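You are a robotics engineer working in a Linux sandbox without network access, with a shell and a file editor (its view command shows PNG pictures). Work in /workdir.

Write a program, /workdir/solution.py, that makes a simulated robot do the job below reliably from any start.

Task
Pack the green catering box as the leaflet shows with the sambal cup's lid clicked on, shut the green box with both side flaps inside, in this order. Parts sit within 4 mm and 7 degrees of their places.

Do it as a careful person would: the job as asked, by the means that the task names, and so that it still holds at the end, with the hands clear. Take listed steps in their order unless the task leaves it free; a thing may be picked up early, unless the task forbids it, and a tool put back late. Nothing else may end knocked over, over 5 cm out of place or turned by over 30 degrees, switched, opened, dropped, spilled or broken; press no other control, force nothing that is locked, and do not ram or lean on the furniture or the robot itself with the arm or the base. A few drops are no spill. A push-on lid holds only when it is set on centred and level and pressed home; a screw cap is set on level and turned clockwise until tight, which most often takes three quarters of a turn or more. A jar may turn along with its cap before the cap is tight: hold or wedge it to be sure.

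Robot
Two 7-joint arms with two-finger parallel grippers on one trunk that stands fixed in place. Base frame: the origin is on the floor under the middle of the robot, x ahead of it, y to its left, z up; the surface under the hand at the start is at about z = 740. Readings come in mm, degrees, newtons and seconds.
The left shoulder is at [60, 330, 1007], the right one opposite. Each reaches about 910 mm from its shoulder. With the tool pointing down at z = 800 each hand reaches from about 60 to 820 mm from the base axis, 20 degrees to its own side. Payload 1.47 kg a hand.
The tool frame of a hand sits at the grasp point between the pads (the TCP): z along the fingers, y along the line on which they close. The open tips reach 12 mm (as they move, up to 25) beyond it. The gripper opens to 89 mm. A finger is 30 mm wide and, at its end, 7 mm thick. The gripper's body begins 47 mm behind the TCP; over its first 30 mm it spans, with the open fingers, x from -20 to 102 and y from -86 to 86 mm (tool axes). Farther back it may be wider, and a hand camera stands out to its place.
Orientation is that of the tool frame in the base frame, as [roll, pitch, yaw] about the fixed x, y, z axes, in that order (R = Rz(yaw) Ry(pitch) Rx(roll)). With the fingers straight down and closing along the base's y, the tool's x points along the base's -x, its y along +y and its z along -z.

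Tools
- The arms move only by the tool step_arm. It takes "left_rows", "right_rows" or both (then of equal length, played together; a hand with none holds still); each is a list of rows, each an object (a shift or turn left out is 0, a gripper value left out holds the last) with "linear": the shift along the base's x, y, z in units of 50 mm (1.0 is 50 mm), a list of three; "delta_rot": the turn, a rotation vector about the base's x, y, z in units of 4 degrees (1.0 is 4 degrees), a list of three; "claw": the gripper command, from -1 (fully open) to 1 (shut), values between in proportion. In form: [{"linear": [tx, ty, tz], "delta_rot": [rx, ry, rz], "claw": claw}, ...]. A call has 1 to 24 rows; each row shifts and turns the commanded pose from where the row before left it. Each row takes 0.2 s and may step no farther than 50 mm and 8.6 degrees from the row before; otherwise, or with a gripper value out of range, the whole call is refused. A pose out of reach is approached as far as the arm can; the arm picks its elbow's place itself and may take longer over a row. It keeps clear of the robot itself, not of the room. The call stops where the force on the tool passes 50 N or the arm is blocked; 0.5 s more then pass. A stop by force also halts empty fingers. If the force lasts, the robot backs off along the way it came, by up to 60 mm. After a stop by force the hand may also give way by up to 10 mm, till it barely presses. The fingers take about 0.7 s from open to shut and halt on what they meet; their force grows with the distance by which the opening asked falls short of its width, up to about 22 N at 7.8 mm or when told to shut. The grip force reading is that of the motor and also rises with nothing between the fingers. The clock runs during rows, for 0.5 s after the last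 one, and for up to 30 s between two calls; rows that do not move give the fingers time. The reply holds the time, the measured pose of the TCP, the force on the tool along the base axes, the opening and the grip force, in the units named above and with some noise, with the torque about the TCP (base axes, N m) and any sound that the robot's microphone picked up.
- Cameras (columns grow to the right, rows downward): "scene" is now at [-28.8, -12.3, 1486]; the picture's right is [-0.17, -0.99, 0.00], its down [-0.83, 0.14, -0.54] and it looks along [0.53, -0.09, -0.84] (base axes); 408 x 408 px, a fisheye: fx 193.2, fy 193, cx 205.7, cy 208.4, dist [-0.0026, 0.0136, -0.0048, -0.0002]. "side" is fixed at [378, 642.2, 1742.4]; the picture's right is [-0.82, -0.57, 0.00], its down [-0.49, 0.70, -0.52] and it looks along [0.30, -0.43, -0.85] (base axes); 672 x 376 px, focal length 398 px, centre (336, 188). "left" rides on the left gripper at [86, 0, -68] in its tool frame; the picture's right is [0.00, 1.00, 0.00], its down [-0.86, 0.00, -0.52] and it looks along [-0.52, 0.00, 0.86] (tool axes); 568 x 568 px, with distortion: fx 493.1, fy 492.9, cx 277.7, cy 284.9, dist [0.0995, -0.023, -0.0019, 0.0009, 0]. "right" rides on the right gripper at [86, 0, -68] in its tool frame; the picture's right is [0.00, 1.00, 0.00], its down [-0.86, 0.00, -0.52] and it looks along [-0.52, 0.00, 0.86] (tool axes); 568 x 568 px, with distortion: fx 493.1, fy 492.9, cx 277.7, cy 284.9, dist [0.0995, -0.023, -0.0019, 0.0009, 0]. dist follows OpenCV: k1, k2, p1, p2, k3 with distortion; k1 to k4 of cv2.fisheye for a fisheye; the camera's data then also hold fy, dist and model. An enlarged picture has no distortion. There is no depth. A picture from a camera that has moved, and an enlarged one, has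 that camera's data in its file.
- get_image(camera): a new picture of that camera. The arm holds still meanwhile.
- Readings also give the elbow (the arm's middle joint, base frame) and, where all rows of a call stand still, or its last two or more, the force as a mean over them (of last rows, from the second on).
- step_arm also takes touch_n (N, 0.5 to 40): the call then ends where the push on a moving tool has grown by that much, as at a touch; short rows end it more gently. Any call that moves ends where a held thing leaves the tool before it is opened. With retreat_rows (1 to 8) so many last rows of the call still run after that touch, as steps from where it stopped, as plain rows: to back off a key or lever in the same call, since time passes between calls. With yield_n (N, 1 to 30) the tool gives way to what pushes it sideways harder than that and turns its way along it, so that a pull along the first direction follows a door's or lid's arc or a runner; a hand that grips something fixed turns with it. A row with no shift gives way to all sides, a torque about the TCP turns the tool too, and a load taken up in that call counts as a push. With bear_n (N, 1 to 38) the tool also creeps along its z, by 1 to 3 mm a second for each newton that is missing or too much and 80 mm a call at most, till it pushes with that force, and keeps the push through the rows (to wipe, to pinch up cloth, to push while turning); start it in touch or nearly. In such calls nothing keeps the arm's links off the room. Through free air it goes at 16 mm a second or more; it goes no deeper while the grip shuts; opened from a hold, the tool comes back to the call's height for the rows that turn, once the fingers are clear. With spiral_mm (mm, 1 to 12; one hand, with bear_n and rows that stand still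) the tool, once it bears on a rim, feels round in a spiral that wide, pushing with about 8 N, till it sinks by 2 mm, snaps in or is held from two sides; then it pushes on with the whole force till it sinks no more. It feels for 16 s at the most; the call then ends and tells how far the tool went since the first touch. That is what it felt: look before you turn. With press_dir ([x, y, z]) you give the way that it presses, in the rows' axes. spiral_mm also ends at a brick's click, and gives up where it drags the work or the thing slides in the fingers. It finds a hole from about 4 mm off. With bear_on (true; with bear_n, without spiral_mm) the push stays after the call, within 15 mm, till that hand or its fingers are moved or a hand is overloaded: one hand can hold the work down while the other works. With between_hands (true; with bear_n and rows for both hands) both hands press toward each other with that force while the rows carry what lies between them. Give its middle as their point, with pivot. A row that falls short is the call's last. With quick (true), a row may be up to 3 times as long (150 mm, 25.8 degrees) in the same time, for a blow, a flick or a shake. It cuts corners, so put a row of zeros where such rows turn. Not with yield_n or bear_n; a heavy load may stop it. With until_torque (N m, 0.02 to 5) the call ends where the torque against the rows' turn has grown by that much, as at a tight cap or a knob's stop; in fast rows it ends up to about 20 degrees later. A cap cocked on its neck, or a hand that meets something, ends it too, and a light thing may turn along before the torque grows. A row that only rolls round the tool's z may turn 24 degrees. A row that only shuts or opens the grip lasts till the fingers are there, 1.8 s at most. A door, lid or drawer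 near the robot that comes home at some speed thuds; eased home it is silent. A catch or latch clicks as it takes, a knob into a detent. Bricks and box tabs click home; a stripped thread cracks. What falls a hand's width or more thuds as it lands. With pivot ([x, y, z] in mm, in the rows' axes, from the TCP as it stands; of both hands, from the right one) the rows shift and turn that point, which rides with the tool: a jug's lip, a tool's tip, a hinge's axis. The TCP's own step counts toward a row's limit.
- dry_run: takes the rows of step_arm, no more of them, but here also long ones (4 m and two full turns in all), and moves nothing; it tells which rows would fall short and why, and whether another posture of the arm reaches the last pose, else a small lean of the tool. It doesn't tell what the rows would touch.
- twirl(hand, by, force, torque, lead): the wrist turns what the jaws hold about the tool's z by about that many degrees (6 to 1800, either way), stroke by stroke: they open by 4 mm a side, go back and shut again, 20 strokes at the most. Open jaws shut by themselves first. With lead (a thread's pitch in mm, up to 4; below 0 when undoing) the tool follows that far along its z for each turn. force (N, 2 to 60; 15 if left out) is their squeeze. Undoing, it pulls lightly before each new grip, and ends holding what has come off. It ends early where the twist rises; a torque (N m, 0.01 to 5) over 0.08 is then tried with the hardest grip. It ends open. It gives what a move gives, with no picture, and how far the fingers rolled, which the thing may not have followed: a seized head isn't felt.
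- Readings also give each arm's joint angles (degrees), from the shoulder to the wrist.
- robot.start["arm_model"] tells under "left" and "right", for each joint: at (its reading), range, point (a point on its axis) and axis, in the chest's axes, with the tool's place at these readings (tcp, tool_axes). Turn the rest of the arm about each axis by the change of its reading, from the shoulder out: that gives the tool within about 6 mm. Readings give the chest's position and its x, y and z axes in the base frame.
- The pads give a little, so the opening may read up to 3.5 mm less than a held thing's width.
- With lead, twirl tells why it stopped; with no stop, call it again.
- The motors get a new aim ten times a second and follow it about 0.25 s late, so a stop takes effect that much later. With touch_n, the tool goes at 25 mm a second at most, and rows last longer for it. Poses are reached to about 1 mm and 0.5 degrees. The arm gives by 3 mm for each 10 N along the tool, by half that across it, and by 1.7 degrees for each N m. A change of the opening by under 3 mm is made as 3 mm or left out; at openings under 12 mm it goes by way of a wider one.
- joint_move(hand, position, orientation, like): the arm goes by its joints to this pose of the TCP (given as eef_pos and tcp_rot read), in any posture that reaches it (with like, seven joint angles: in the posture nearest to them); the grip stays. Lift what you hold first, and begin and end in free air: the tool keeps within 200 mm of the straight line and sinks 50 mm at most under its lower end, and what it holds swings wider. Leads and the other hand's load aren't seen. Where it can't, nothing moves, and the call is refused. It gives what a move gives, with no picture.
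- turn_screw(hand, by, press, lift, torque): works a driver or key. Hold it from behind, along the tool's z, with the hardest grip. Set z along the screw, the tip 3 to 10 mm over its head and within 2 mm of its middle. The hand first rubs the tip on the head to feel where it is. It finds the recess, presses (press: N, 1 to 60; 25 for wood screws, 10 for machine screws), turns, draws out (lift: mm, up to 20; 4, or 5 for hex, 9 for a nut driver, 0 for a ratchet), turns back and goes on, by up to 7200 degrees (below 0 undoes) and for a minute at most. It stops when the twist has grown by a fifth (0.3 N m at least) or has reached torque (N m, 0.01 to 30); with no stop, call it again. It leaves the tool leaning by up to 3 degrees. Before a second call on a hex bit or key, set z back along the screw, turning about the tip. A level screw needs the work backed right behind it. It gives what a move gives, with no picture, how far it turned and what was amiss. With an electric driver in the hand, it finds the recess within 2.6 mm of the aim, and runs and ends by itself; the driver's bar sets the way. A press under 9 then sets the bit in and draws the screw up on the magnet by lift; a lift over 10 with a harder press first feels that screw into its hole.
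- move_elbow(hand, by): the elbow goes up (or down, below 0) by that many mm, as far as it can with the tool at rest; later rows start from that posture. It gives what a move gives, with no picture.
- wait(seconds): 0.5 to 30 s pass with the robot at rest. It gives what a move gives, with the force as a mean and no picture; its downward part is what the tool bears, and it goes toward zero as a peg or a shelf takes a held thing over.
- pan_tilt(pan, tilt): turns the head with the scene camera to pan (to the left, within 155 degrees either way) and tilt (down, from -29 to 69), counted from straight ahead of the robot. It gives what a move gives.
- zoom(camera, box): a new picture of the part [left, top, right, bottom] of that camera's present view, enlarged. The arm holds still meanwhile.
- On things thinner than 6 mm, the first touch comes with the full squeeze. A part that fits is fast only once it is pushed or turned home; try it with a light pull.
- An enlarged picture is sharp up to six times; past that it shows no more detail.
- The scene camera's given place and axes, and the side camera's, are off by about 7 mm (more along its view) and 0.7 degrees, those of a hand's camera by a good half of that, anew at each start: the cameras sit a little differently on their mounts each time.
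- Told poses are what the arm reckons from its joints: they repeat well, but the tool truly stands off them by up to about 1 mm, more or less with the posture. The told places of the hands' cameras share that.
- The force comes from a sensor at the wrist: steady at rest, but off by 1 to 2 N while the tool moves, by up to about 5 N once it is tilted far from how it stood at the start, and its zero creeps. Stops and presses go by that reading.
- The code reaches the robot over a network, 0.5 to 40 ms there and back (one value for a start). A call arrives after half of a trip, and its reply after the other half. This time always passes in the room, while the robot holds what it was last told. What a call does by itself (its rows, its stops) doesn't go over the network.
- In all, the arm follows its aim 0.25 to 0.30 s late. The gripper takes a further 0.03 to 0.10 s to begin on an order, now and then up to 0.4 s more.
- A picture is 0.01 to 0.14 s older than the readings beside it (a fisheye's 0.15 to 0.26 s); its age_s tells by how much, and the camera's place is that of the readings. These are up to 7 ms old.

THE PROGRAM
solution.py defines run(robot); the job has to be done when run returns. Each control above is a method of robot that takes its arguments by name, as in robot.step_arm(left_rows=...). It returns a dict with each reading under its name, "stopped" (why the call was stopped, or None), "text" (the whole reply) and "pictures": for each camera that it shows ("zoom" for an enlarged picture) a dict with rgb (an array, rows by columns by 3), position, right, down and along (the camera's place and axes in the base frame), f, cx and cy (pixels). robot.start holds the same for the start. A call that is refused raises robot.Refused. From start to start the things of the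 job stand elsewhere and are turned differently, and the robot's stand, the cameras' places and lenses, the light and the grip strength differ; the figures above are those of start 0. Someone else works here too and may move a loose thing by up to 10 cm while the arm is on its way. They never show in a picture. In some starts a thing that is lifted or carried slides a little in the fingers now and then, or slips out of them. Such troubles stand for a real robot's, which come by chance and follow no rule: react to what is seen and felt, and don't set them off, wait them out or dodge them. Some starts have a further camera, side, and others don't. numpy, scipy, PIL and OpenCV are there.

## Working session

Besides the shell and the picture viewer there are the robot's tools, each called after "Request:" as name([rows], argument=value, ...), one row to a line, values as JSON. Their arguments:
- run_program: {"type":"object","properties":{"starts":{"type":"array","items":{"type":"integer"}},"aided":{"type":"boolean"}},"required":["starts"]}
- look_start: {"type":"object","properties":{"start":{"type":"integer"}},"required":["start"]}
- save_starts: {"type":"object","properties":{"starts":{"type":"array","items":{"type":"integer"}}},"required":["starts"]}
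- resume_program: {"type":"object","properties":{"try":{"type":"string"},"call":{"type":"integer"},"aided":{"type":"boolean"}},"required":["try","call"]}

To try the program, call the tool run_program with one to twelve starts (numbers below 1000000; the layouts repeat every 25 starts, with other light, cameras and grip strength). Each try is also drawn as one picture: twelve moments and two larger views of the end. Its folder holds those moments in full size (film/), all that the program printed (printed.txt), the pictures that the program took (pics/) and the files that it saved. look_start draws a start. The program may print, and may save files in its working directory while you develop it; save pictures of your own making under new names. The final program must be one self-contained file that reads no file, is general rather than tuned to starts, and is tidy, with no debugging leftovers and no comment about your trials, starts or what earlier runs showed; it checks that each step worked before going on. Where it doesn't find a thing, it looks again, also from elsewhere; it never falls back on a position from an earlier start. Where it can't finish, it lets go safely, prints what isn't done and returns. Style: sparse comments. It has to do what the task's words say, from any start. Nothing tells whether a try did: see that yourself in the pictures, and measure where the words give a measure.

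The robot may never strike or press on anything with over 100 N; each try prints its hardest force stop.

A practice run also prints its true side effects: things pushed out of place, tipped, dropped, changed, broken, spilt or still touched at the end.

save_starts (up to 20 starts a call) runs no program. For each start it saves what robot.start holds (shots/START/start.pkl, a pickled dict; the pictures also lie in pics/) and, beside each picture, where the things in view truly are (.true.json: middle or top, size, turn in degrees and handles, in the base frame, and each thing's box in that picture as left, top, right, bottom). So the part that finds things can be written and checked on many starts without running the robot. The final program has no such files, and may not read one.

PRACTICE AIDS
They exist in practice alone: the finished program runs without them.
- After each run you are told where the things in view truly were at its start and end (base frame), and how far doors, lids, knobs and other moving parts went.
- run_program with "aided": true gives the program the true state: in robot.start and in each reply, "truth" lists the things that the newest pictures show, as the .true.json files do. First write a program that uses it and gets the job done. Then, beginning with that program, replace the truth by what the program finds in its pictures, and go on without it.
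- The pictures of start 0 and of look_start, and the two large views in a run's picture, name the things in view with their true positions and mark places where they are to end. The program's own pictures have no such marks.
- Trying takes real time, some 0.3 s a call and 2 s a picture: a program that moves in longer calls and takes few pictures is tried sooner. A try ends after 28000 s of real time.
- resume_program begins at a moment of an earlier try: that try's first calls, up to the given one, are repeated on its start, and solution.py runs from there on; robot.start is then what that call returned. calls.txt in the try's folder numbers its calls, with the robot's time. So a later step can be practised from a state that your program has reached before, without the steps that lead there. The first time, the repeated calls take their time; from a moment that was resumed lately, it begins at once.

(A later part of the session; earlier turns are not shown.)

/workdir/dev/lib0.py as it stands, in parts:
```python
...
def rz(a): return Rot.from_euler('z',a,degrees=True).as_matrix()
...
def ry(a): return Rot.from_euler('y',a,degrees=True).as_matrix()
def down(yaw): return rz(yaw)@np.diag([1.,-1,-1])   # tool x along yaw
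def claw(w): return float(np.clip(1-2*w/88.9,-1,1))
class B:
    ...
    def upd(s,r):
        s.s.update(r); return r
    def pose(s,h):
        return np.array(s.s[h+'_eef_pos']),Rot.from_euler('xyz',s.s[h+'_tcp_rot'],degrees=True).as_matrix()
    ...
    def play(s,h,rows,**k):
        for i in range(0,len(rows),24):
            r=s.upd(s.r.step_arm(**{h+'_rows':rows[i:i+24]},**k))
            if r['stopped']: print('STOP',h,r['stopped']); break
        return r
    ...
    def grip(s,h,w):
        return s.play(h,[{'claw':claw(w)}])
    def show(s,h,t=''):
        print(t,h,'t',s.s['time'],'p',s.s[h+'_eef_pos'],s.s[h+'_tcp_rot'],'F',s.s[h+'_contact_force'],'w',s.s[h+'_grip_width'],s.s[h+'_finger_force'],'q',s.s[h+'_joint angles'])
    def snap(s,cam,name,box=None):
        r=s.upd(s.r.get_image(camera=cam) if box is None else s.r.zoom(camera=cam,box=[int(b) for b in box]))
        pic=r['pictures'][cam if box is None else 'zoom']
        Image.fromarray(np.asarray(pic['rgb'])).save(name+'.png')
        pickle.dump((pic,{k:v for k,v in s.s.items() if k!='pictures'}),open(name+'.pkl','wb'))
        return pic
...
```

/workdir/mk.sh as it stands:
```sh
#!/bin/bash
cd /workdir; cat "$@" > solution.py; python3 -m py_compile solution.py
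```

Request:
run_program(starts=[7], aided=true)

```text
start 7: the program ran to its end; ended at 17 s after 19 calls; force stops 0; side effects: none; picture: runs/006_start7/film.png
truly, at the start (base frame, mm): green catering box middle [572.0, 22.0, 769.0], turned -91.0 degrees; divided liner middle [423.0, 340.0, 753.0], turned -163.0 degrees; paper rice parcel middle [718.0, 375.0, 764.0], turned -89.0 degrees; baby cucumber middle [787.0, -109.0, 756.0], turned -25.0 degrees; fried drumstick middle [719.0, 265.0, 760.0], turned -81.0 degrees; sambal cup middle [488.0, -226.0, 755.0], turned -159.0 degrees; fried tofu middle [771.0, -172.0, 758.0], turned -110.0 degrees; fried tempeh middle [754.0, -233.0, 760.0], turned -101.0 degrees; sambal cup lid middle [581.0, -344.0, 745.0], turned 122.0 degrees; lid side flap middle [654.0, -103.0, 856.0], turned to -0.0 degrees (shut 101.0, open 0.0); lid side flap middle [658.0, 143.0, 856.0], turned to -0.0 degrees (shut 101.0, open 0.0); box lid middle [658.0, 20.0, 865.0], turned to -8.1 degrees (shut 97.0, open 0.0); shallow steel dish middle [771.0, -172.0, 746.0], turned -105.0 degrees; shallow steel dish middle [719.0, 310.0, 746.0], turned -89.0 degrees
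truly, at the end (base frame, mm): green catering box middle [572.0, 22.0, 769.0], turned -91.0 degrees; divided liner middle [423.0, 340.0, 753.0], turned -163.0 degrees; paper rice parcel middle [718.0, 375.0, 764.0], turned -89.0 degrees; baby cucumber middle [787.0, -109.0, 756.0], turned -25.0 degrees; fried drumstick middle [719.0, 265.0, 760.0], turned -81.0 degrees; sambal cup middle [488.0, -226.0, 755.0], turned -159.0 degrees; fried tofu middle [771.0, -172.0, 758.0], turned -110.0 degrees; fried tempeh middle [754.0, -233.0, 760.0], turned -101.0 degrees; sambal cup lid middle [581.0, -344.0, 745.0], turned 122.0 degrees; lid side flap middle [654.0, -103.0, 856.0], turned to -0.0 degrees (shut 101.0, open 0.0); box lid middle [658.0, 20.0, 865.0], turned to -8.1 degrees (shut 97.0, open 0.0); lid side flap middle [658.0, 143.0, 856.0], turned to -0.0 degrees (shut 101.0, open 0.0); shallow steel dish middle [719.0, 310.0, 746.0], turned -89.0 degrees; shallow steel dish middle [771.0, -172.0, 746.0], turned -105.0 degrees
truly, parts that move: lid side flap turns from 101 (shut) to 0 (open) degrees: -0 at the start, -0 to -0 on the way, -0 at the end; lid side flap turns from 101 (shut) to 0 (open) degrees: -0 at the start, -0 to -0 on the way, -0 at the end; box lid turns from 97 (shut) to 0 (open) degrees: -8.1 at the start, -8.1 to -8.1 on the way, -8.1 at the end
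6.0]}, {'na
['Refused', 'start']
 left t 1.6 p [450.2, 349.9, 999.8] [-179.9, -0.1, -179.9] F [0.2, 0.1, 0.5] w 88.8 0.1 q [30.2, -18.9, -29.6, 128.0, -9.7, 69.0, -174.4]
 left t 4.3 p [450.2, 272.3, 1032.1] [-165.5, 37.1, 131.9] F [1.4, -0.1, -0.9] w 88.8 0.0 q [104.6, -115.8, -46.8, 132.8, -68.4, 100.5, -175.2]
right hand would fall short: row 1, 2 (row 1: joint 7 at its end (1 is at the shoulder); short by 4.0 mm and 10.0 degrees; another posture of the arm reaches the last pose)
 right t 8.3 p [449.4, -86.4, 1003.4] [179.9, 0.0, -98.4] F [0.4, 0.2, -0.2] w 88.8 0.0 q [163.3, -100.6, -42.4, 106.4, -87.3, 138.5, -175.3]
 right t 9.8 p [449.7, -86.4, 1002.1] [179.9, 0.0, -98.4] F [0.1, 0.2, 0.0] w 88.8 0.0 q [163.2, -100.7, -42.5, 106.6, -87.4, 138.4, -175.3]
 right t 11.0 p [449.6, -86.4, 1002.1] [179.9, 0.0, -98.4] F [0.3, 0.1, 0.1] w 60.0 0.0 q [163.2, -100.7, -42.4, 106.6, -87.3, 138.4, -175.3]
 right t 12.2 p [449.6, -86.4, 1002.1] [179.9, 0.0, -98.4] F [0.0, 0.1, 0.3] w 42.0 0.0 q [163.2, -100.7, -42.4, 106.6, -87.3, 138.4, -175.3]
 right t 13.4 p [449.6, -86.4, 1002.1] [179.9, 0.0, -98.4] F [0.4, -0.1, 0.1] w 26.8 0.1 q [163.2, -100.7, -42.4, 106.6, -87.3, 138.4, -175.3]
 right t 14.6 p [449.6, -86.4, 1002.1] [179.9, 0.0, -98.4] F [0.2, 0.1, 0.0] w 0.0 23.0 q [163.2, -100.7, -42.4, 106.6, -87.3, 138.4, -175.3]
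time: 14.6
left_eef_pos: [449.7, 271.9, 1032.3]
left_tcp_rot: [-165.5, 37.1, 131.9]
left_contact_force: [1.6, -0.2, -0.8]
left_mean force: [1.49, -0.13, -0.82]
left_ft_torque: [-0.05, 0.17, -0.15]
left_grip_width: 88.8
left_finger_force: 0.2
left_joint angles: [104.5, -115.7, -46.8, 133.0, -68.3, 100.4, -175.1]
left_elbow: [167.0, 591.1, 912.1]
right_eef_pos: [449.6, -86.4, 1002.1]
right_tcp_rot: [179.9, 0.0, -98.4]
right_contact_force: [0.2, 0.1, 0.0]
right_mean force: [0.2, 0.07, 0.08]
right_ft_torque: [-0.02, 0.03, 0.0]
right_grip_width: 0.0
right_finger_force: 23.0
right_joint angles: [163.2, -100.7, -42.4, 106.6, -87.3, 138.4, -175.3]
right_elbow: [352.9, -381.1, 990.9]
right joints allow a turn about the tool's z of: [350.0, 0.0]
chest position: [-0.1, -0.1, 1007.0]
chest axes: [[1.0, 0.0, 0.0], [0.0, 1.0, 0.0], [0.0, 0.0, 1.0]]
head pan, tilt: [1.4, 56.4]
 right t 15.9 p [449.6, -86.4, 1002.1] [179.9, 0.0, -98.4] F [0.1, 0.0, 0.1] w 0.0 22.4 q [163.2, -100.7, -42.4, 106.6, -87.3, 138.4, -175.3]
 right t 17.4 p [449.6, -86.4, 1002.1] [179.9, 0.0, -98.4] F [0.3, 0.2, -0.1] w 42.0 0.1 q [163.2, -100.7, -42.4, 106.6, -87.3, 138.4, -175.3]
```

```bash
cd /workdir; cat > dev/truth.py <<'E'
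import json,pickle,numpy as np
def truth(s):
    T={}
    for c in ['scene','right','left','side']:
        try: j=json.load(open(f'/workdir/shots/{s}/pics/000_{c}.true.json'))
        except: continue
        for t in j['things']:
            n=t['name']
            if n=='shallow steel dish': n+=str(int(t['size'][0]))
            T[n]=t
    return T
SHORT={'green catering box':'box','divided liner':'liner','paper rice parcel':'rice','fried drumstick':'drum','sambal cup':'cup','sambal cup lid':'cap','fried tofu':'tofu','fried tempeh':'tempeh','baby cucumber':'cuke'}
E
cd dev; python3 -c "
from truth import *
print(' '*3,'  '.join(f'{v:>16}' for v in SHORT.values() if v not in ('tofu',)))
for s in range(25):
    T=truth(s); o=[]
    for n,v in SHORT.items():
        if v=='tofu': continue
        c=np.array(T[n]['centre']); o.append('%4d,%4d %3d/%3d'%(c[0],c[1],np.hypot(c[0]-60,c[1]-330),np.hypot(c[0]-60,c[1]+330)))
    print('%2d'%s,'|'.join(o), T['green catering box']['yaw'], [ (t['centre'][:2],t['yaw']) for n,t in T.items() if n=='leaflet'], [n for n in T if n not in SHORT and n[:3] not in ('lid','box','sha','lea')])
"
```

```text
                 box             liner              rice              drum               cup               cap            tempeh              cuke
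 0  452, 110 449/589| 453, 334 393/771| 698, 314 638/906| 686, 204 638/822| 609, -98 696/596| 810,  30 807/831| 591,-377 884/533| 607,-250 797/552 -27.0 [] []
 1  616,   5 644/649| 415, 288 357/712| 703, 417 648/985| 717, 308 657/915| 772, 139 737/852| 509,-171 672/476| 635,-319 867/575| 684,-200 818/637 97.0 [] []
 2  413,  93 425/550| 543, 384 486/862| 736, 353 676/960| 735, 243 680/885| 537, -82 630/537| 636,  93 622/714| 633,-348 887/573| 648,-221 805/598 41.0 [] []
 3  506,   7 550/559| 439, 311 379/744| 726, 358 666/957| 696, 252 640/862| 438,-223 669/392| 505,-176 673/470| 727,-364 962/667| 679,-246 845/624 111.0 [] []
 4  490, -71 587/501| 809,  -7 821/815| 576, 343 516/848| 620, 242 566/800| 660,  23 673/696| 648,-335 887/588| 764,-337 969/704| 775,-210 896/725 -44.0 [] []
 5  720,  20 729/747| 444, 131 432/599| 728, 373 669/969| 731, 263 674/895| 645,-469 990/601| 470,-226 690/422| 706,-318 914/646| 706,-190 829/660 70.0 [] []
 6  519, -57 600/534| 445, 223 399/673| 723, 285 664/904| 681, 184 637/806| 523,-250 742/469| 710,-141 802/676| 660,-461 992/614| 673,-334 903/613 148.0 [] []
 7  572,  22 597/621| 423, 340 363/762| 718, 375 659/964| 719, 265 662/887| 488,-226 701/440| 581,-344 851/521| 754,-233 893/700| 787,-109 849/759 -91.0 [] []
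 8  566,  -8 608/599| 543, 246 490/751| 749, 313 689/942| 745, 203 696/867| 546,-393 871/490| 843, -90 888/818| 782,-329 977/722| 772,-201 888/723 174.0 [] []
 9  513, -25 575/546| 457, 224 410/681| 727, 370 668/966| 731, 260 674/893| 769, -41 800/765| 471,-265 723/416| 648,-335 887/588| 654,-207 800/606 26.0 [] []
10  661, -78 726/651| 422,-104 565/426| 618, 313 558/851| 669, 216 619/817| 500,-404 855/446| 522,-243 736/470| 735,-438 1022/683| 694,-317 905/634 95.0 [] []
11  560,   6 595/602| 484, 232 435/704| 735, 320 675/937| 752, 212 701/878| 452,-209 666/410| 774, -18 794/779| 780,-348 988/720| 769,-221 897/717 -16.0 [] []
12  618, -30 664/633| 477, 332 417/782| 734, 330 674/943| 739, 221 687/874| 461,-220 680/415| 595,-367 878/536| 806,-374 1025/747| 770,-251 917/714 84.0 [] []
13  449,  11 503/517| 460, 241 409/697| 690, 282 631/878| 666, 175 625/788| 463,-155 630/439| 833, -93 881/808| 667,-313 884/607| 608,-199 761/563 -10.0 [] []
14  585, -90 672/577| 439, 261 385/702| 707, 258 650/874| 703, 148 668/801| 606,-360 879/546| 431,-312 741/371| 802,-330 993/742| 870,-221 979/817 122.0 [] []
15  494, -38 569/523| 518, 256 463/743| 730, 398 673/989| 736, 288 677/915| 368,-259 664/316| 502,-385 840/445| 865,-184 955/818| 820, -64 856/805 -119.0 [] []
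16  647,  53 649/700| 393, 182 364/610| 710, 406 654/981| 678, 300 618/882| 647,-406 941/591| 566,-226 751/516| 706,-268 880/648| 706,-140 798/673 124.0 [] []
17  392, -38 495/442| 424, 204 385/646| 705, 269 647/880| 681, 162 643/792| 654, -86 725/642| 506,-320 788/446| 785,-345 990/725| 707,-245 865/652 171.0 [] []
18  492,-158 651/464| 755, -47 790/750| 652, 316 592/876| 673, 208 625/815| 583,-383 884/525| 455,-324 764/395| 813,-342 1009/753| 830,-215 943/778 -38.0 [] []
19  477,  37 509/555| 442, 410 390/832| 721, 366 661/959| 734, 257 677/893| 724, 127 694/806| 488,-196 678/448| 796,-149 878/757| 780, -22 801/783 48.0 [] []
20  504, -25 568/538| 492, 235 442/711| 720, 388 662/975| 715, 278 657/893| 703, -12 728/717| 572,-237 763/520| 771,-334 972/711| 734,-212 864/684 33.0 [] []
21  515,  53 532/594| 425, 328 365/752| 706, 358 646/943| 685, 250 630/852| 473,-127 615/460| 788, -87 838/767| 646,-320 875/586| 654,-192 790/609 12.0 [] []
22  551, -87 644/547| 512, 119 498/637| 722, 272 664/894| 732, 163 692/833| 434,-311 742/374| 599,-251 792/544| 795,-412 1044/739| 742,-296 925/682 23.0 [] []
23  417,  98 425/557| 459, 361 400/797| 730, 368 671/967| 720, 259 663/884| 797,-142 875/760| 401,-198 628/365| 607,-201 762/562| 604, -73 677/601 -111.0 [] []
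24  500, 120 487/629| 553, 425 502/901| 740, 405 684/1001| 724, 296 664/912| 644, -20 680/661| 798,-308 975/738| 642,-256 825/586| 680,-134 774/650 -163.0 [] []
```

```bash
cd /workdir; cat >> dev/lib0.py <<'E'
    def rel(s,h,p,R):
        az=np.degrees(np.arctan2(p[1]-(330 if h=='left' else -330),p[0]-60))
        yaw=np.degrees(np.arctan2(R[1,1],R[0,1]))+90
        return (yaw-az+180)%360-180, az
    def mv(s,h,p,R,w=None,v=40,om=8,**k):
        """interpolates the yaw so that the wrist never crosses its stop"""
        p=np.array(p,float); p0,R0=s.pose(h)
        r0,a0=s.rel(h,p0,R0); r1,a1=s.rel(h,p,R)
        q7=s.s[h+'_joint angles'][6]*(1 if h=='left' else -1)
        r0+=360*np.round((q7-r0)/360)
        y0,y1=r0+a0,r1+a1
        T0,T1=rz(-y0)@R0,rz(-y1)@R
        tv=Rot.from_matrix(T1@T0.T).as_rotvec()
        n=int(max(1,np.ceil(np.linalg.norm(p-p0)/v),np.ceil((abs(y1-y0)+np.degrees(np.linalg.norm(tv)))/om)))
        rows=[];Rp=R0
        for i in range(1,n+1):
            Rn=rz(y0+(y1-y0)*i/n)@Rot.from_rotvec(tv*i/n).as_matrix()@T0
            row={'linear':((p-p0)/n/50).tolist(),'delta_rot':(Rot.from_matrix(Rn@Rp.T).as_rotvec(degrees=True)/4).tolist()}
            if w is not None: row['claw']=claw(w)
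            rows.append(row); Rp=Rn
        return s.play(h,rows,**k)
E
cat > dev/e1.py <<'E'
def run(robot):
    b=B(robot)
    Rl=rz(-80)@ry(-58.8)@down(180)
    b.mv('left',[450,330,1050],down(100)); b.show('left')
    b.mv('left',[470,250,1100],Rl); b.show('left')
    b.mv('right',[510,-60,1000],down(100)); b.show('right')
    for w in [89,54,27,0]:
        r=b.grip('right',w); b.show('right')
        b.snap('left',f'g{w}',[120,100,440,420])
    b.snap('left','gfull')
    b.mv('right',[510,-60,1000],down(10),w=89); b.show('right')
    b.snap('left','gside')
    b.mv('right',[510,-60,1000],down(-80),w=42); b.show('right')
    b.snap('left','gback')
E
./mk.sh dev/lib0.py dev/e1.py
```

```text
(no output)
```

Request:
run_program(starts=[7], aided=true)

```text
start 7: the program ran to its end; ended at 24 s after 17 calls; force stops 0; side effects: none; picture: runs/007_start7/film.png
truly, at the start (base frame, mm): green catering box middle [572.0, 22.0, 769.0], turned -91.0 degrees; divided liner middle [423.0, 340.0, 753.0], turned -163.0 degrees; paper rice parcel middle [718.0, 375.0, 764.0], turned -89.0 degrees; baby cucumber middle [787.0, -109.0, 756.0], turned -25.0 degrees; fried drumstick middle [719.0, 265.0, 760.0], turned -81.0 degrees; sambal cup middle [488.0, -226.0, 755.0], turned -159.0 degrees; fried tofu middle [771.0, -172.0, 758.0], turned -110.0 degrees; fried tempeh middle [754.0, -233.0, 760.0], turned -101.0 degrees; sambal cup lid middle [581.0, -344.0, 745.0], turned 122.0 degrees; lid side flap middle [654.0, -103.0, 856.0], turned to -0.0 degrees (shut 101.0, open 0.0); lid side flap middle [658.0, 143.0, 856.0], turned to -0.0 degrees (shut 101.0, open 0.0); box lid middle [658.0, 20.0, 865.0], turned to -8.1 degrees (shut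 97.0, open 0.0); shallow steel dish middle [771.0, -172.0, 746.0], turned -105.0 degrees; shallow steel dish middle [719.0, 310.0, 746.0], turned -89.0 degrees
truly, at the end (base frame, mm): green catering box middle [572.0, 22.0, 769.0], turned -91.0 degrees; divided liner middle [423.0, 340.0, 753.0], turned -163.0 degrees; paper rice parcel middle [718.0, 375.0, 764.0], turned -89.0 degrees; baby cucumber middle [787.0, -109.0, 756.0], turned -25.0 degrees; fried drumstick middle [719.0, 265.0, 760.0], turned -81.0 degrees; sambal cup middle [488.0, -226.0, 755.0], turned -159.0 degrees; fried tofu middle [771.0, -172.0, 758.0], turned -110.0 degrees; fried tempeh middle [754.0, -233.0, 760.0], turned -101.0 degrees; sambal cup lid middle [581.0, -344.0, 745.0], turned 122.0 degrees; lid side flap middle [654.0, -103.0, 856.0], turned to -0.0 degrees (shut 101.0, open 0.0); box lid middle [658.0, 20.0, 865.0], turned to -8.1 degrees (shut 97.0, open 0.0); lid side flap middle [658.0, 143.0, 856.0], turned to -0.0 degrees (shut 101.0, open 0.0); shallow steel dish middle [771.0, -172.0, 746.0], turned -105.0 degrees; shallow steel dish middle [719.0, 310.0, 746.0], turned -89.0 degrees
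truly, parts that move: lid side flap turns from 101 (shut) to 0 (open) degrees: -0 at the start, -0 to -0 on the way, -0 at the end; lid side flap turns from 101 (shut) to 0 (open) degrees: -0 at the start, -0 to -0 on the way, -0 at the end; box lid turns from 97 (shut) to 0 (open) degrees: -8.1 at the start, -8.1 to -8.1 on the way, -8.1 at the end
 left t 8.2 p [451.0, 331.4, 1050.2] [179.9, 0.1, 100.2] F [0.3, 0.1, 0.0] w 88.8 0.0 q [-7.4, -17.4, 6.2, 120.9, 2.0, 76.2, 98.2]
 left t 10.3 p [470.4, 248.4, 1100.0] [179.9, 58.7, 99.8] F [1.6, -0.8, -1.4] w 88.8 0.1 q [-3.4, -15.5, -12.6, 126.4, 55.7, 82.6, 69.5]
 right t 13.1 p [510.8, -60.9, 1000.0] [-179.7, 0.0, 99.7] F [0.2, 0.0, 0.0] w 88.8 0.1 q [78.7, 15.6, -54.1, 99.2, 13.3, 72.3, -78.3]
 right t 13.8 p [510.5, -60.8, 999.8] [-179.7, 0.0, 99.9] F [0.0, 0.1, -0.2] w 88.8 0.1 q [78.7, 15.4, -54.1, 99.3, 13.2, 72.2, -78.4]
 right t 15.3 p [510.6, -60.9, 999.8] [-179.7, 0.0, 99.9] F [-0.1, -0.1, 0.1] w 54.0 0.0 q [78.7, 15.4, -54.1, 99.3, 13.2, 72.2, -78.4]
 right t 16.5 p [510.6, -60.9, 999.8] [-179.7, 0.0, 99.9] F [0.1, 0.1, 0.1] w 26.8 0.0 q [78.7, 15.4, -54.1, 99.3, 13.2, 72.2, -78.4]
 right t 17.7 p [510.6, -60.9, 999.8] [-179.7, 0.0, 99.9] F [0.1, 0.0, 0.1] w 0.0 22.8 q [78.7, 15.4, -54.1, 99.3, 13.2, 72.2, -78.4]
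 right t 21.1 p [509.1, -59.9, 1000.0] [-180.0, -0.1, 10.2] F [0.7, -0.1, 0.0] w 88.8 0.0 q [90.2, 21.1, -69.0, 99.6, 20.5, 73.5, 6.3]
 right t 24.4 p [510.4, -60.1, 1000.1] [180.0, 0.2, -80.0] F [0.1, -0.4, 0.1] w 42.0 0.1 q [96.1, 36.1, -84.7, 97.7, 36.6, 80.7, 85.8]
```

```bash
cd /workdir; cat > mo.py <<'E'
import sys
from PIL import Image
# mo.py dir cols size names... (suffix :r rotates by 180)
d,cols,size=sys.argv[1],int(sys.argv[2]),int(sys.argv[3]); names=sys.argv[4:]
ims=[]
for n in names:
    r=n.endswith(':r'); n=n[:-2] if r else n
    im=Image.open(f'{d}/{n}' + ('' if n.endswith('.png') else '.png')).convert('RGB')
    if r: im=im.rotate(180)
    ims.append(im.resize((size,round(size*im.height/im.width)),Image.LANCZOS))
h=max(i.height for i in ims); rows=(len(ims)+cols-1)//cols
M=Image.new('RGB',(size*cols,h*rows))
for i,im in enumerate(ims): M.paste(im,((i%cols)*size,(i//cols)*h))
M.save('/workdir/t.png')
E
python3 mo.py runs/007_start7 3 568 g89:r g54:r g27:r gfull:r gside:r gback:r
```

```text
(no output)
```

View /workdir/t.png

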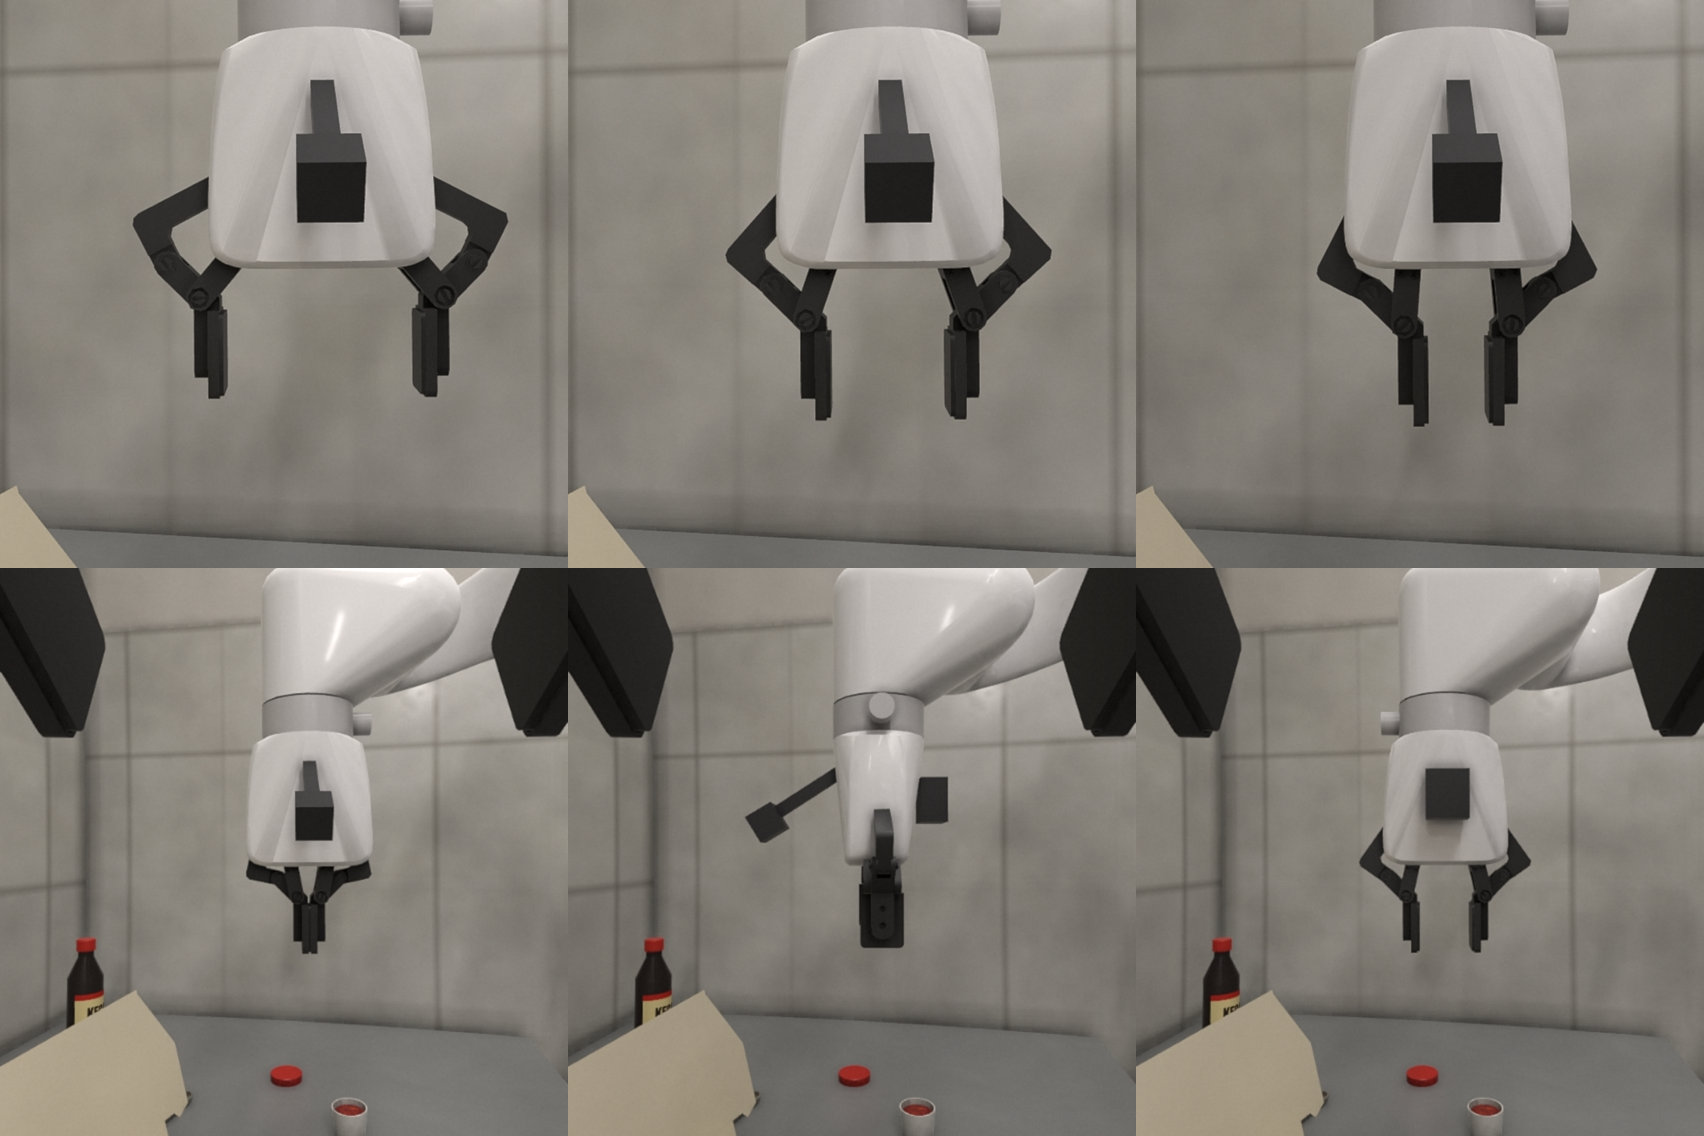

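```bash
cd /workdir; cat > dev/cam.py <<'E'
import numpy as np, cv2, pickle
from scipy.spatial.transform import Rotation as Rot
np.set_printoptions(precision=1, suppress=True, linewidth=200)
def proj(pic,P):
    P=np.asarray(P,float); d=P-pic['position']
    x,y,z=d@pic['right'],d@pic['down'],d@pic['along']
    f=pic['f']; fy=pic.get('fy',f); m=pic.get('model')
    if m=='fisheye':
        r=np.hypot(x,y); t=np.arctan2(r,z); k=pic['dist']
        s=t*(1+k[0]*t**2+k[1]*t**4+k[2]*t**6+k[3]*t**8)/np.maximum(r,1e-9); a,b=x*s,y*s
    else:
        a,b=x/z,y/z
        if 'dist' in pic:
            k1,k2,p1,p2,k3=pic['dist']; r2=a*a+b*b; g=1+k1*r2+k2*r2*r2+k3*r2**3
            a,b=a*g+2*p1*a*b+p2*(r2+2*a*a),b*g+p1*(r2+2*b*b)+2*p2*a*b
    return np.stack([pic['cx']+f*a,pic['cy']+fy*b],-1)
def rect(pic,o,ex,ey,xr,yr,s=4,grid=10):
    """picture of the plane o+x*ex+y*ey; y up"""
    xs=np.arange(xr[0],xr[1],1/s); ys=np.arange(yr[1],yr[0],-1/s)
    X,Y=np.meshgrid(xs,ys); P=np.asarray(o,float)+X[...,None]*np.asarray(ex,float)+Y[...,None]*np.asarray(ey,float)
    uv=proj(pic,P).astype(np.float32)
    im=cv2.remap(np.ascontiguousarray(pic['rgb']),uv[...,0],uv[...,1],cv2.INTER_CUBIC)
    if grid:
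        o_=im.copy()
        for x in range(int(np.ceil(xr[0]/grid))*grid,int(xr[1]),grid):
            u=int(round((x-xr[0])*s)); cv2.line(o_,(u,0),(u,im.shape[0]),(0,255,255),1)
            if x%(2*grid)==0: cv2.putText(im,str(x),(u+1,12),0,0.4,(255,0,0),1); cv2.putText(o_,str(x),(u+1,12),0,0.4,(255,0,0),1)
        for y in range(int(np.ceil(yr[0]/grid))*grid,int(yr[1]),grid):
            v=int(round((yr[1]-y)*s)); cv2.line(o_,(0,v),(im.shape[1],v),(0,255,255),1)
            if y%(2*grid)==0: cv2.putText(im,str(y),(1,v-1),0,0.4,(255,0,0),1); cv2.putText(o_,str(y),(1,v-1),0,0.4,(255,0,0),1)
        im=cv2.addWeighted(im,0.7,o_,0.3,0)
    return im
def load(p): return pickle.load(open(p,'rb'))
def pose(s,h): return np.array(s[h+'_eef_pos']),Rot.from_euler('xyz',s[h+'_tcp_rot'],degrees=True).as_matrix()
def save(ims,cols,path='/workdir/t.png'):
    h=max(i.shape[0] for i in ims); w=max(i.shape[1] for i in ims); rows=(len(ims)+cols-1)//cols
    M=np.zeros((h*rows,w*cols,3),np.uint8)
    for k,i in enumerate(ims):
        if i.ndim==2: i=np.dstack([i]*3)
        M[k//cols*h:k//cols*h+i.shape[0],k%cols*w:k%cols*w+i.shape[1]]=i
    cv2.imwrite(path,M[...,::-1])
E
cd dev; python3 -c "
from cam import *
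ims=[]
for n,ax,xr in [('g89',1,(-10,100)),('g27',1,(-10,100)),('gside',0,(-60,110))]:
    pic,s=load(f'../runs/007_start7/{n}.pkl'); p,R=pose(s,'right')
    im=rect(pic,p,R[:,ax],-R[:,2],xr,(-35,190),4)
    ims.append((255*(im/255.)**0.6).astype(np.uint8))
cv2.imwrite('../t.png',np.hstack(ims)[...,::-1])
"
```

```text
(no output)
```

View /workdir/t.png

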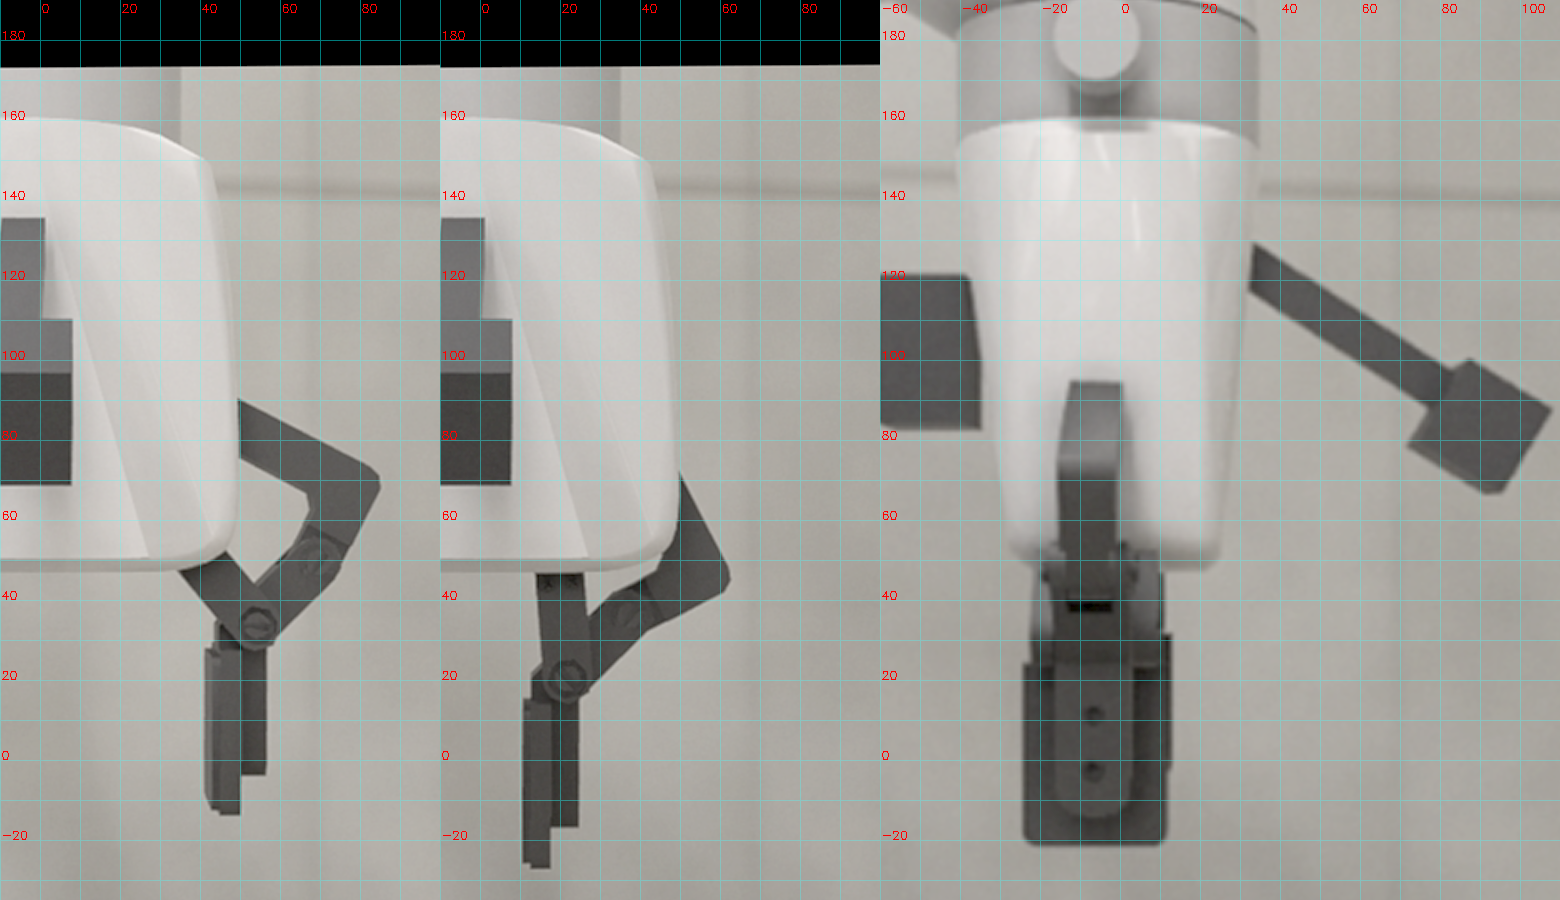

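```bash
cd /workdir
cat >> dev/lib0.py <<'E'
    def aim(s,h,tgt,dist,yaw,elev=90,w=None):
        """camera looks at tgt from dist; tool x along yaw; elev = angle of the view below level (58.8 is tool down)"""
        R=rz(yaw)@ry(58.8-elev)@down(0)
        ax=R@np.array([-0.518,0,0.8554]); c=np.array(tgt,float)-ax*dist
        return s.mv(h,c-R@np.array([86,0,-68]),R,w=w)
    def tr(s,cam='side'):
        s.upd(s.r.get_image(camera=cam)); return s.s['truth']
    def hinges(s,t=''):
        T=s.tr()
        print(t,[(x['name'][:7],x['centre'],x.get('now',x.get('yaw')),x.get('tilt','')) for x in T if 'lid side' in x['name'] or 'box' in x['name']])
E
cat > dev/e1.py <<'E'
def run(robot):
    b=B(robot)
    b.mv('right',[350,-350,1080],down(170))
    b.aim('left',[423,340,750],260,-100,90); b.show('left'); b.snap('left','liner1')
    b.aim('left',[423,340,750],260,-163,50); b.show('left'); b.snap('left','liner2')
    b.aim('left',[600,20,830],400,-179,35); b.show('left'); b.snap('left','box1')
    b.snap('left','box1z',[330,200,568,438])
    b.aim('left',[572,20,770],380,-179,85); b.show('left'); b.snap('left','box2')
    b.mv('left',[500,300,1080],down(-100))
    b.aim('left',[718,320,760],260,-100,90); b.show('left'); b.snap('left','dish1')
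    b.aim('left',[718,320,760],260,-170,45); b.show('left'); b.snap('left','dish2')
    b.mv('left',[400,350,1080],down(-150))
    b.aim('right',[530,-280,750],260,90,90); b.show('right'); b.snap('right','cup1')
    b.aim('right',[488,-226,755],220,170,30); b.show('right'); b.snap('right','cup2',[184,184,384,384])
    b.aim('right',[581,-344,745],220,170,30); b.show('right'); b.snap('right','cap2',[184,184,384,384])
    b.aim('right',[771,-172,760],260,170,55); b.show('right'); b.snap('right','dish3')
    b.mv('right',[500,-300,1000],down(170))
    b.aim('right',[590,-80,830],330,200,35); b.show('right'); b.snap('right','box3')
E
./mk.sh dev/lib0.py dev/e1.py
```

```text
(no output)
```

Request:
run_program(starts=[7], aided=true)

```text
start 7: the program ran to its end; ended at 44 s after 27 calls; force stops 0; side effects: none; picture: runs/008_start7/film.png
truly, at the start (base frame, mm): green catering box middle [572.0, 22.0, 769.0], turned -91.0 degrees; divided liner middle [423.0, 340.0, 753.0], turned -163.0 degrees; paper rice parcel middle [718.0, 375.0, 764.0], turned -89.0 degrees; baby cucumber middle [787.0, -109.0, 756.0], turned -25.0 degrees; fried drumstick middle [719.0, 265.0, 760.0], turned -81.0 degrees; sambal cup middle [488.0, -226.0, 755.0], turned -159.0 degrees; fried tofu middle [771.0, -172.0, 758.0], turned -110.0 degrees; fried tempeh middle [754.0, -233.0, 760.0], turned -101.0 degrees; sambal cup lid middle [581.0, -344.0, 745.0], turned 122.0 degrees; lid side flap middle [654.0, -103.0, 856.0], turned to -0.0 degrees (shut 101.0, open 0.0); lid side flap middle [658.0, 143.0, 856.0], turned to -0.0 degrees (shut 101.0, open 0.0); box lid middle [658.0, 20.0, 865.0], turned to -8.1 degrees (shut 97.0, open 0.0); shallow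 steel dish middle [771.0, -172.0, 746.0], turned -105.0 degrees; shallow steel dish middle [719.0, 310.0, 746.0], turned -89.0 degrees
truly, at the end (base frame, mm): green catering box middle [572.0, 22.0, 769.0], turned -91.0 degrees; divided liner middle [423.0, 340.0, 753.0], turned -163.0 degrees; paper rice parcel middle [718.0, 375.0, 764.0], turned -89.0 degrees; baby cucumber middle [787.0, -109.0, 756.0], turned -25.0 degrees; fried drumstick middle [719.0, 265.0, 760.0], turned -81.0 degrees; sambal cup middle [488.0, -226.0, 755.0], turned -159.0 degrees; fried tofu middle [771.0, -172.0, 758.0], turned -110.0 degrees; fried tempeh middle [754.0, -233.0, 760.0], turned -101.0 degrees; sambal cup lid middle [581.0, -344.0, 745.0], turned 122.0 degrees; lid side flap middle [654.0, -103.0, 856.0], turned to -0.0 degrees (shut 101.0, open 0.0); box lid middle [658.0, 20.0, 865.0], turned to -8.1 degrees (shut 97.0, open 0.0); lid side flap middle [658.0, 143.0, 856.0], turned to -0.0 degrees (shut 101.0, open 0.0); shallow steel dish middle [771.0, -172.0, 746.0], turned -105.0 degrees
truly, parts that move: lid side flap turns from 101 (shut) to 0 (open) degrees: -0 at the start, -0 to -0 on the way, -0 at the end; lid side flap turns from 101 (shut) to 0 (open) degrees: -0 at the start, -0 to -0 on the way, -0 at the end; box lid turns from 97 (shut) to 0 (open) degrees: -8.1 at the start, -8.1 to -8.1 on the way, -8.1 at the end
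STOP right stopped in row 5 (right hand): the arm was blocked (forearm on something outside); the commanded pose is now the measured one
 left t 5.6 p [428.9, 377.6, 908.1] [-179.9, -31.2, -99.9] F [0.6, -0.5, 0.1] w 88.8 0.0 q [16.7, -2.6, -38.8, 131.0, 26.2, 70.5, -134.8]
 left t 9.0 p [355.2, 318.2, 894.3] [179.7, 8.9, -163.3] F [0.2, 0.2, -0.1] w 88.8 0.0 q [21.1, -38.5, -17.9, 163.6, -20.3, 47.1, -144.1]
 left t 11.7 p [378.0, 15.7, 1032.7] [-179.9, 23.8, -178.8] F [0.6, 0.3, -1.0] w 88.8 0.0 q [38.5, -17.6, 12.8, 129.5, -18.4, 54.1, -118.5]
 left t 14.3 p [554.6, 20.0, 1046.1] [-179.9, -18.7, -179.0] F [-0.4, -0.3, 1.4] w 88.8 0.1 q [26.8, 51.4, 3.3, 25.8, 7.8, 118.8, -146.9]
 left t 20.7 p [724.9, 356.4, 918.4] [179.9, -31.0, -99.8] F [0.7, -0.4, 0.1] w 88.8 0.1 q [-9.5, 60.4, -9.9, 36.1, 36.6, 97.4, -114.9]
 left t 25.3 p [634.9, 306.6, 896.8] [-180.0, 13.9, -169.9] F [0.5, 0.3, -0.2] w 88.8 0.1 q [17.7, 16.1, -15.3, 113.6, 1.6, 37.3, -167.7]
 right t 31.3 p [530.3, -318.2, 906.7] [-179.6, -31.4, 89.7] F [-0.2, -0.1, -0.3] w 88.8 0.1 q [48.2, 20.2, -66.0, 117.3, 50.3, 75.0, -131.0]
 right t 35.7 p [406.2, -212.0, 847.9] [179.8, 29.1, 170.3] F [0.5, 0.0, -0.1] w 88.8 0.0 q [153.8, 28.3, -115.5, 167.1, 33.7, 6.9, -163.2]
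 right t 37.4 p [500.4, -328.9, 837.0] [-179.9, 28.7, 170.0] F [0.4, 0.4, -0.1] w 88.8 0.0 q [98.7, 6.6, -98.8, 156.8, -13.4, -4.1, -154.9]
 right t 39.8 p [712.4, -162.4, 910.5] [-179.8, 3.9, 169.7] F [0.3, 0.2, 0.2] w 88.8 0.1 q [34.2, 45.6, -31.9, 66.8, 22.0, 69.9, -165.6]
 right t 44.1 p [435.6, -135.6, 992.2] [-179.8, 23.6, -160.0] F [0.5, -0.1, -0.2] w 88.8 0.2 q [54.2, -27.9, -24.1, 144.9, -24.5, 39.7, -153.5]
```

```bash
cd /workdir; python3 mo.py runs/008_start7 4 480 liner1:r liner2:r box1:r box1z:r box2:r dish1:r dish2:r cup1:r cup2:r cap2:r dish3:r box3:r; cp t.png t1.png; head -3 runs/008_start7/calls.txt; ls runs/008_start7/film;  python3 mo.py runs/008_start7 2 700 film/00_0s.png $(cd runs/008_start7; ls film/01*) pics/000_side.png
```

```text
1 2.3 s step_arm
2 5.6 s step_arm
3 5.7 s get_image
00_0s.png
01_6s.png
02_6s.png
03_12s.png
04_18s.png
05_25s.png
06_25s.png
07_31s.png
08_37s.png
09_44s.png
10_44s.png
11_44s.png
```

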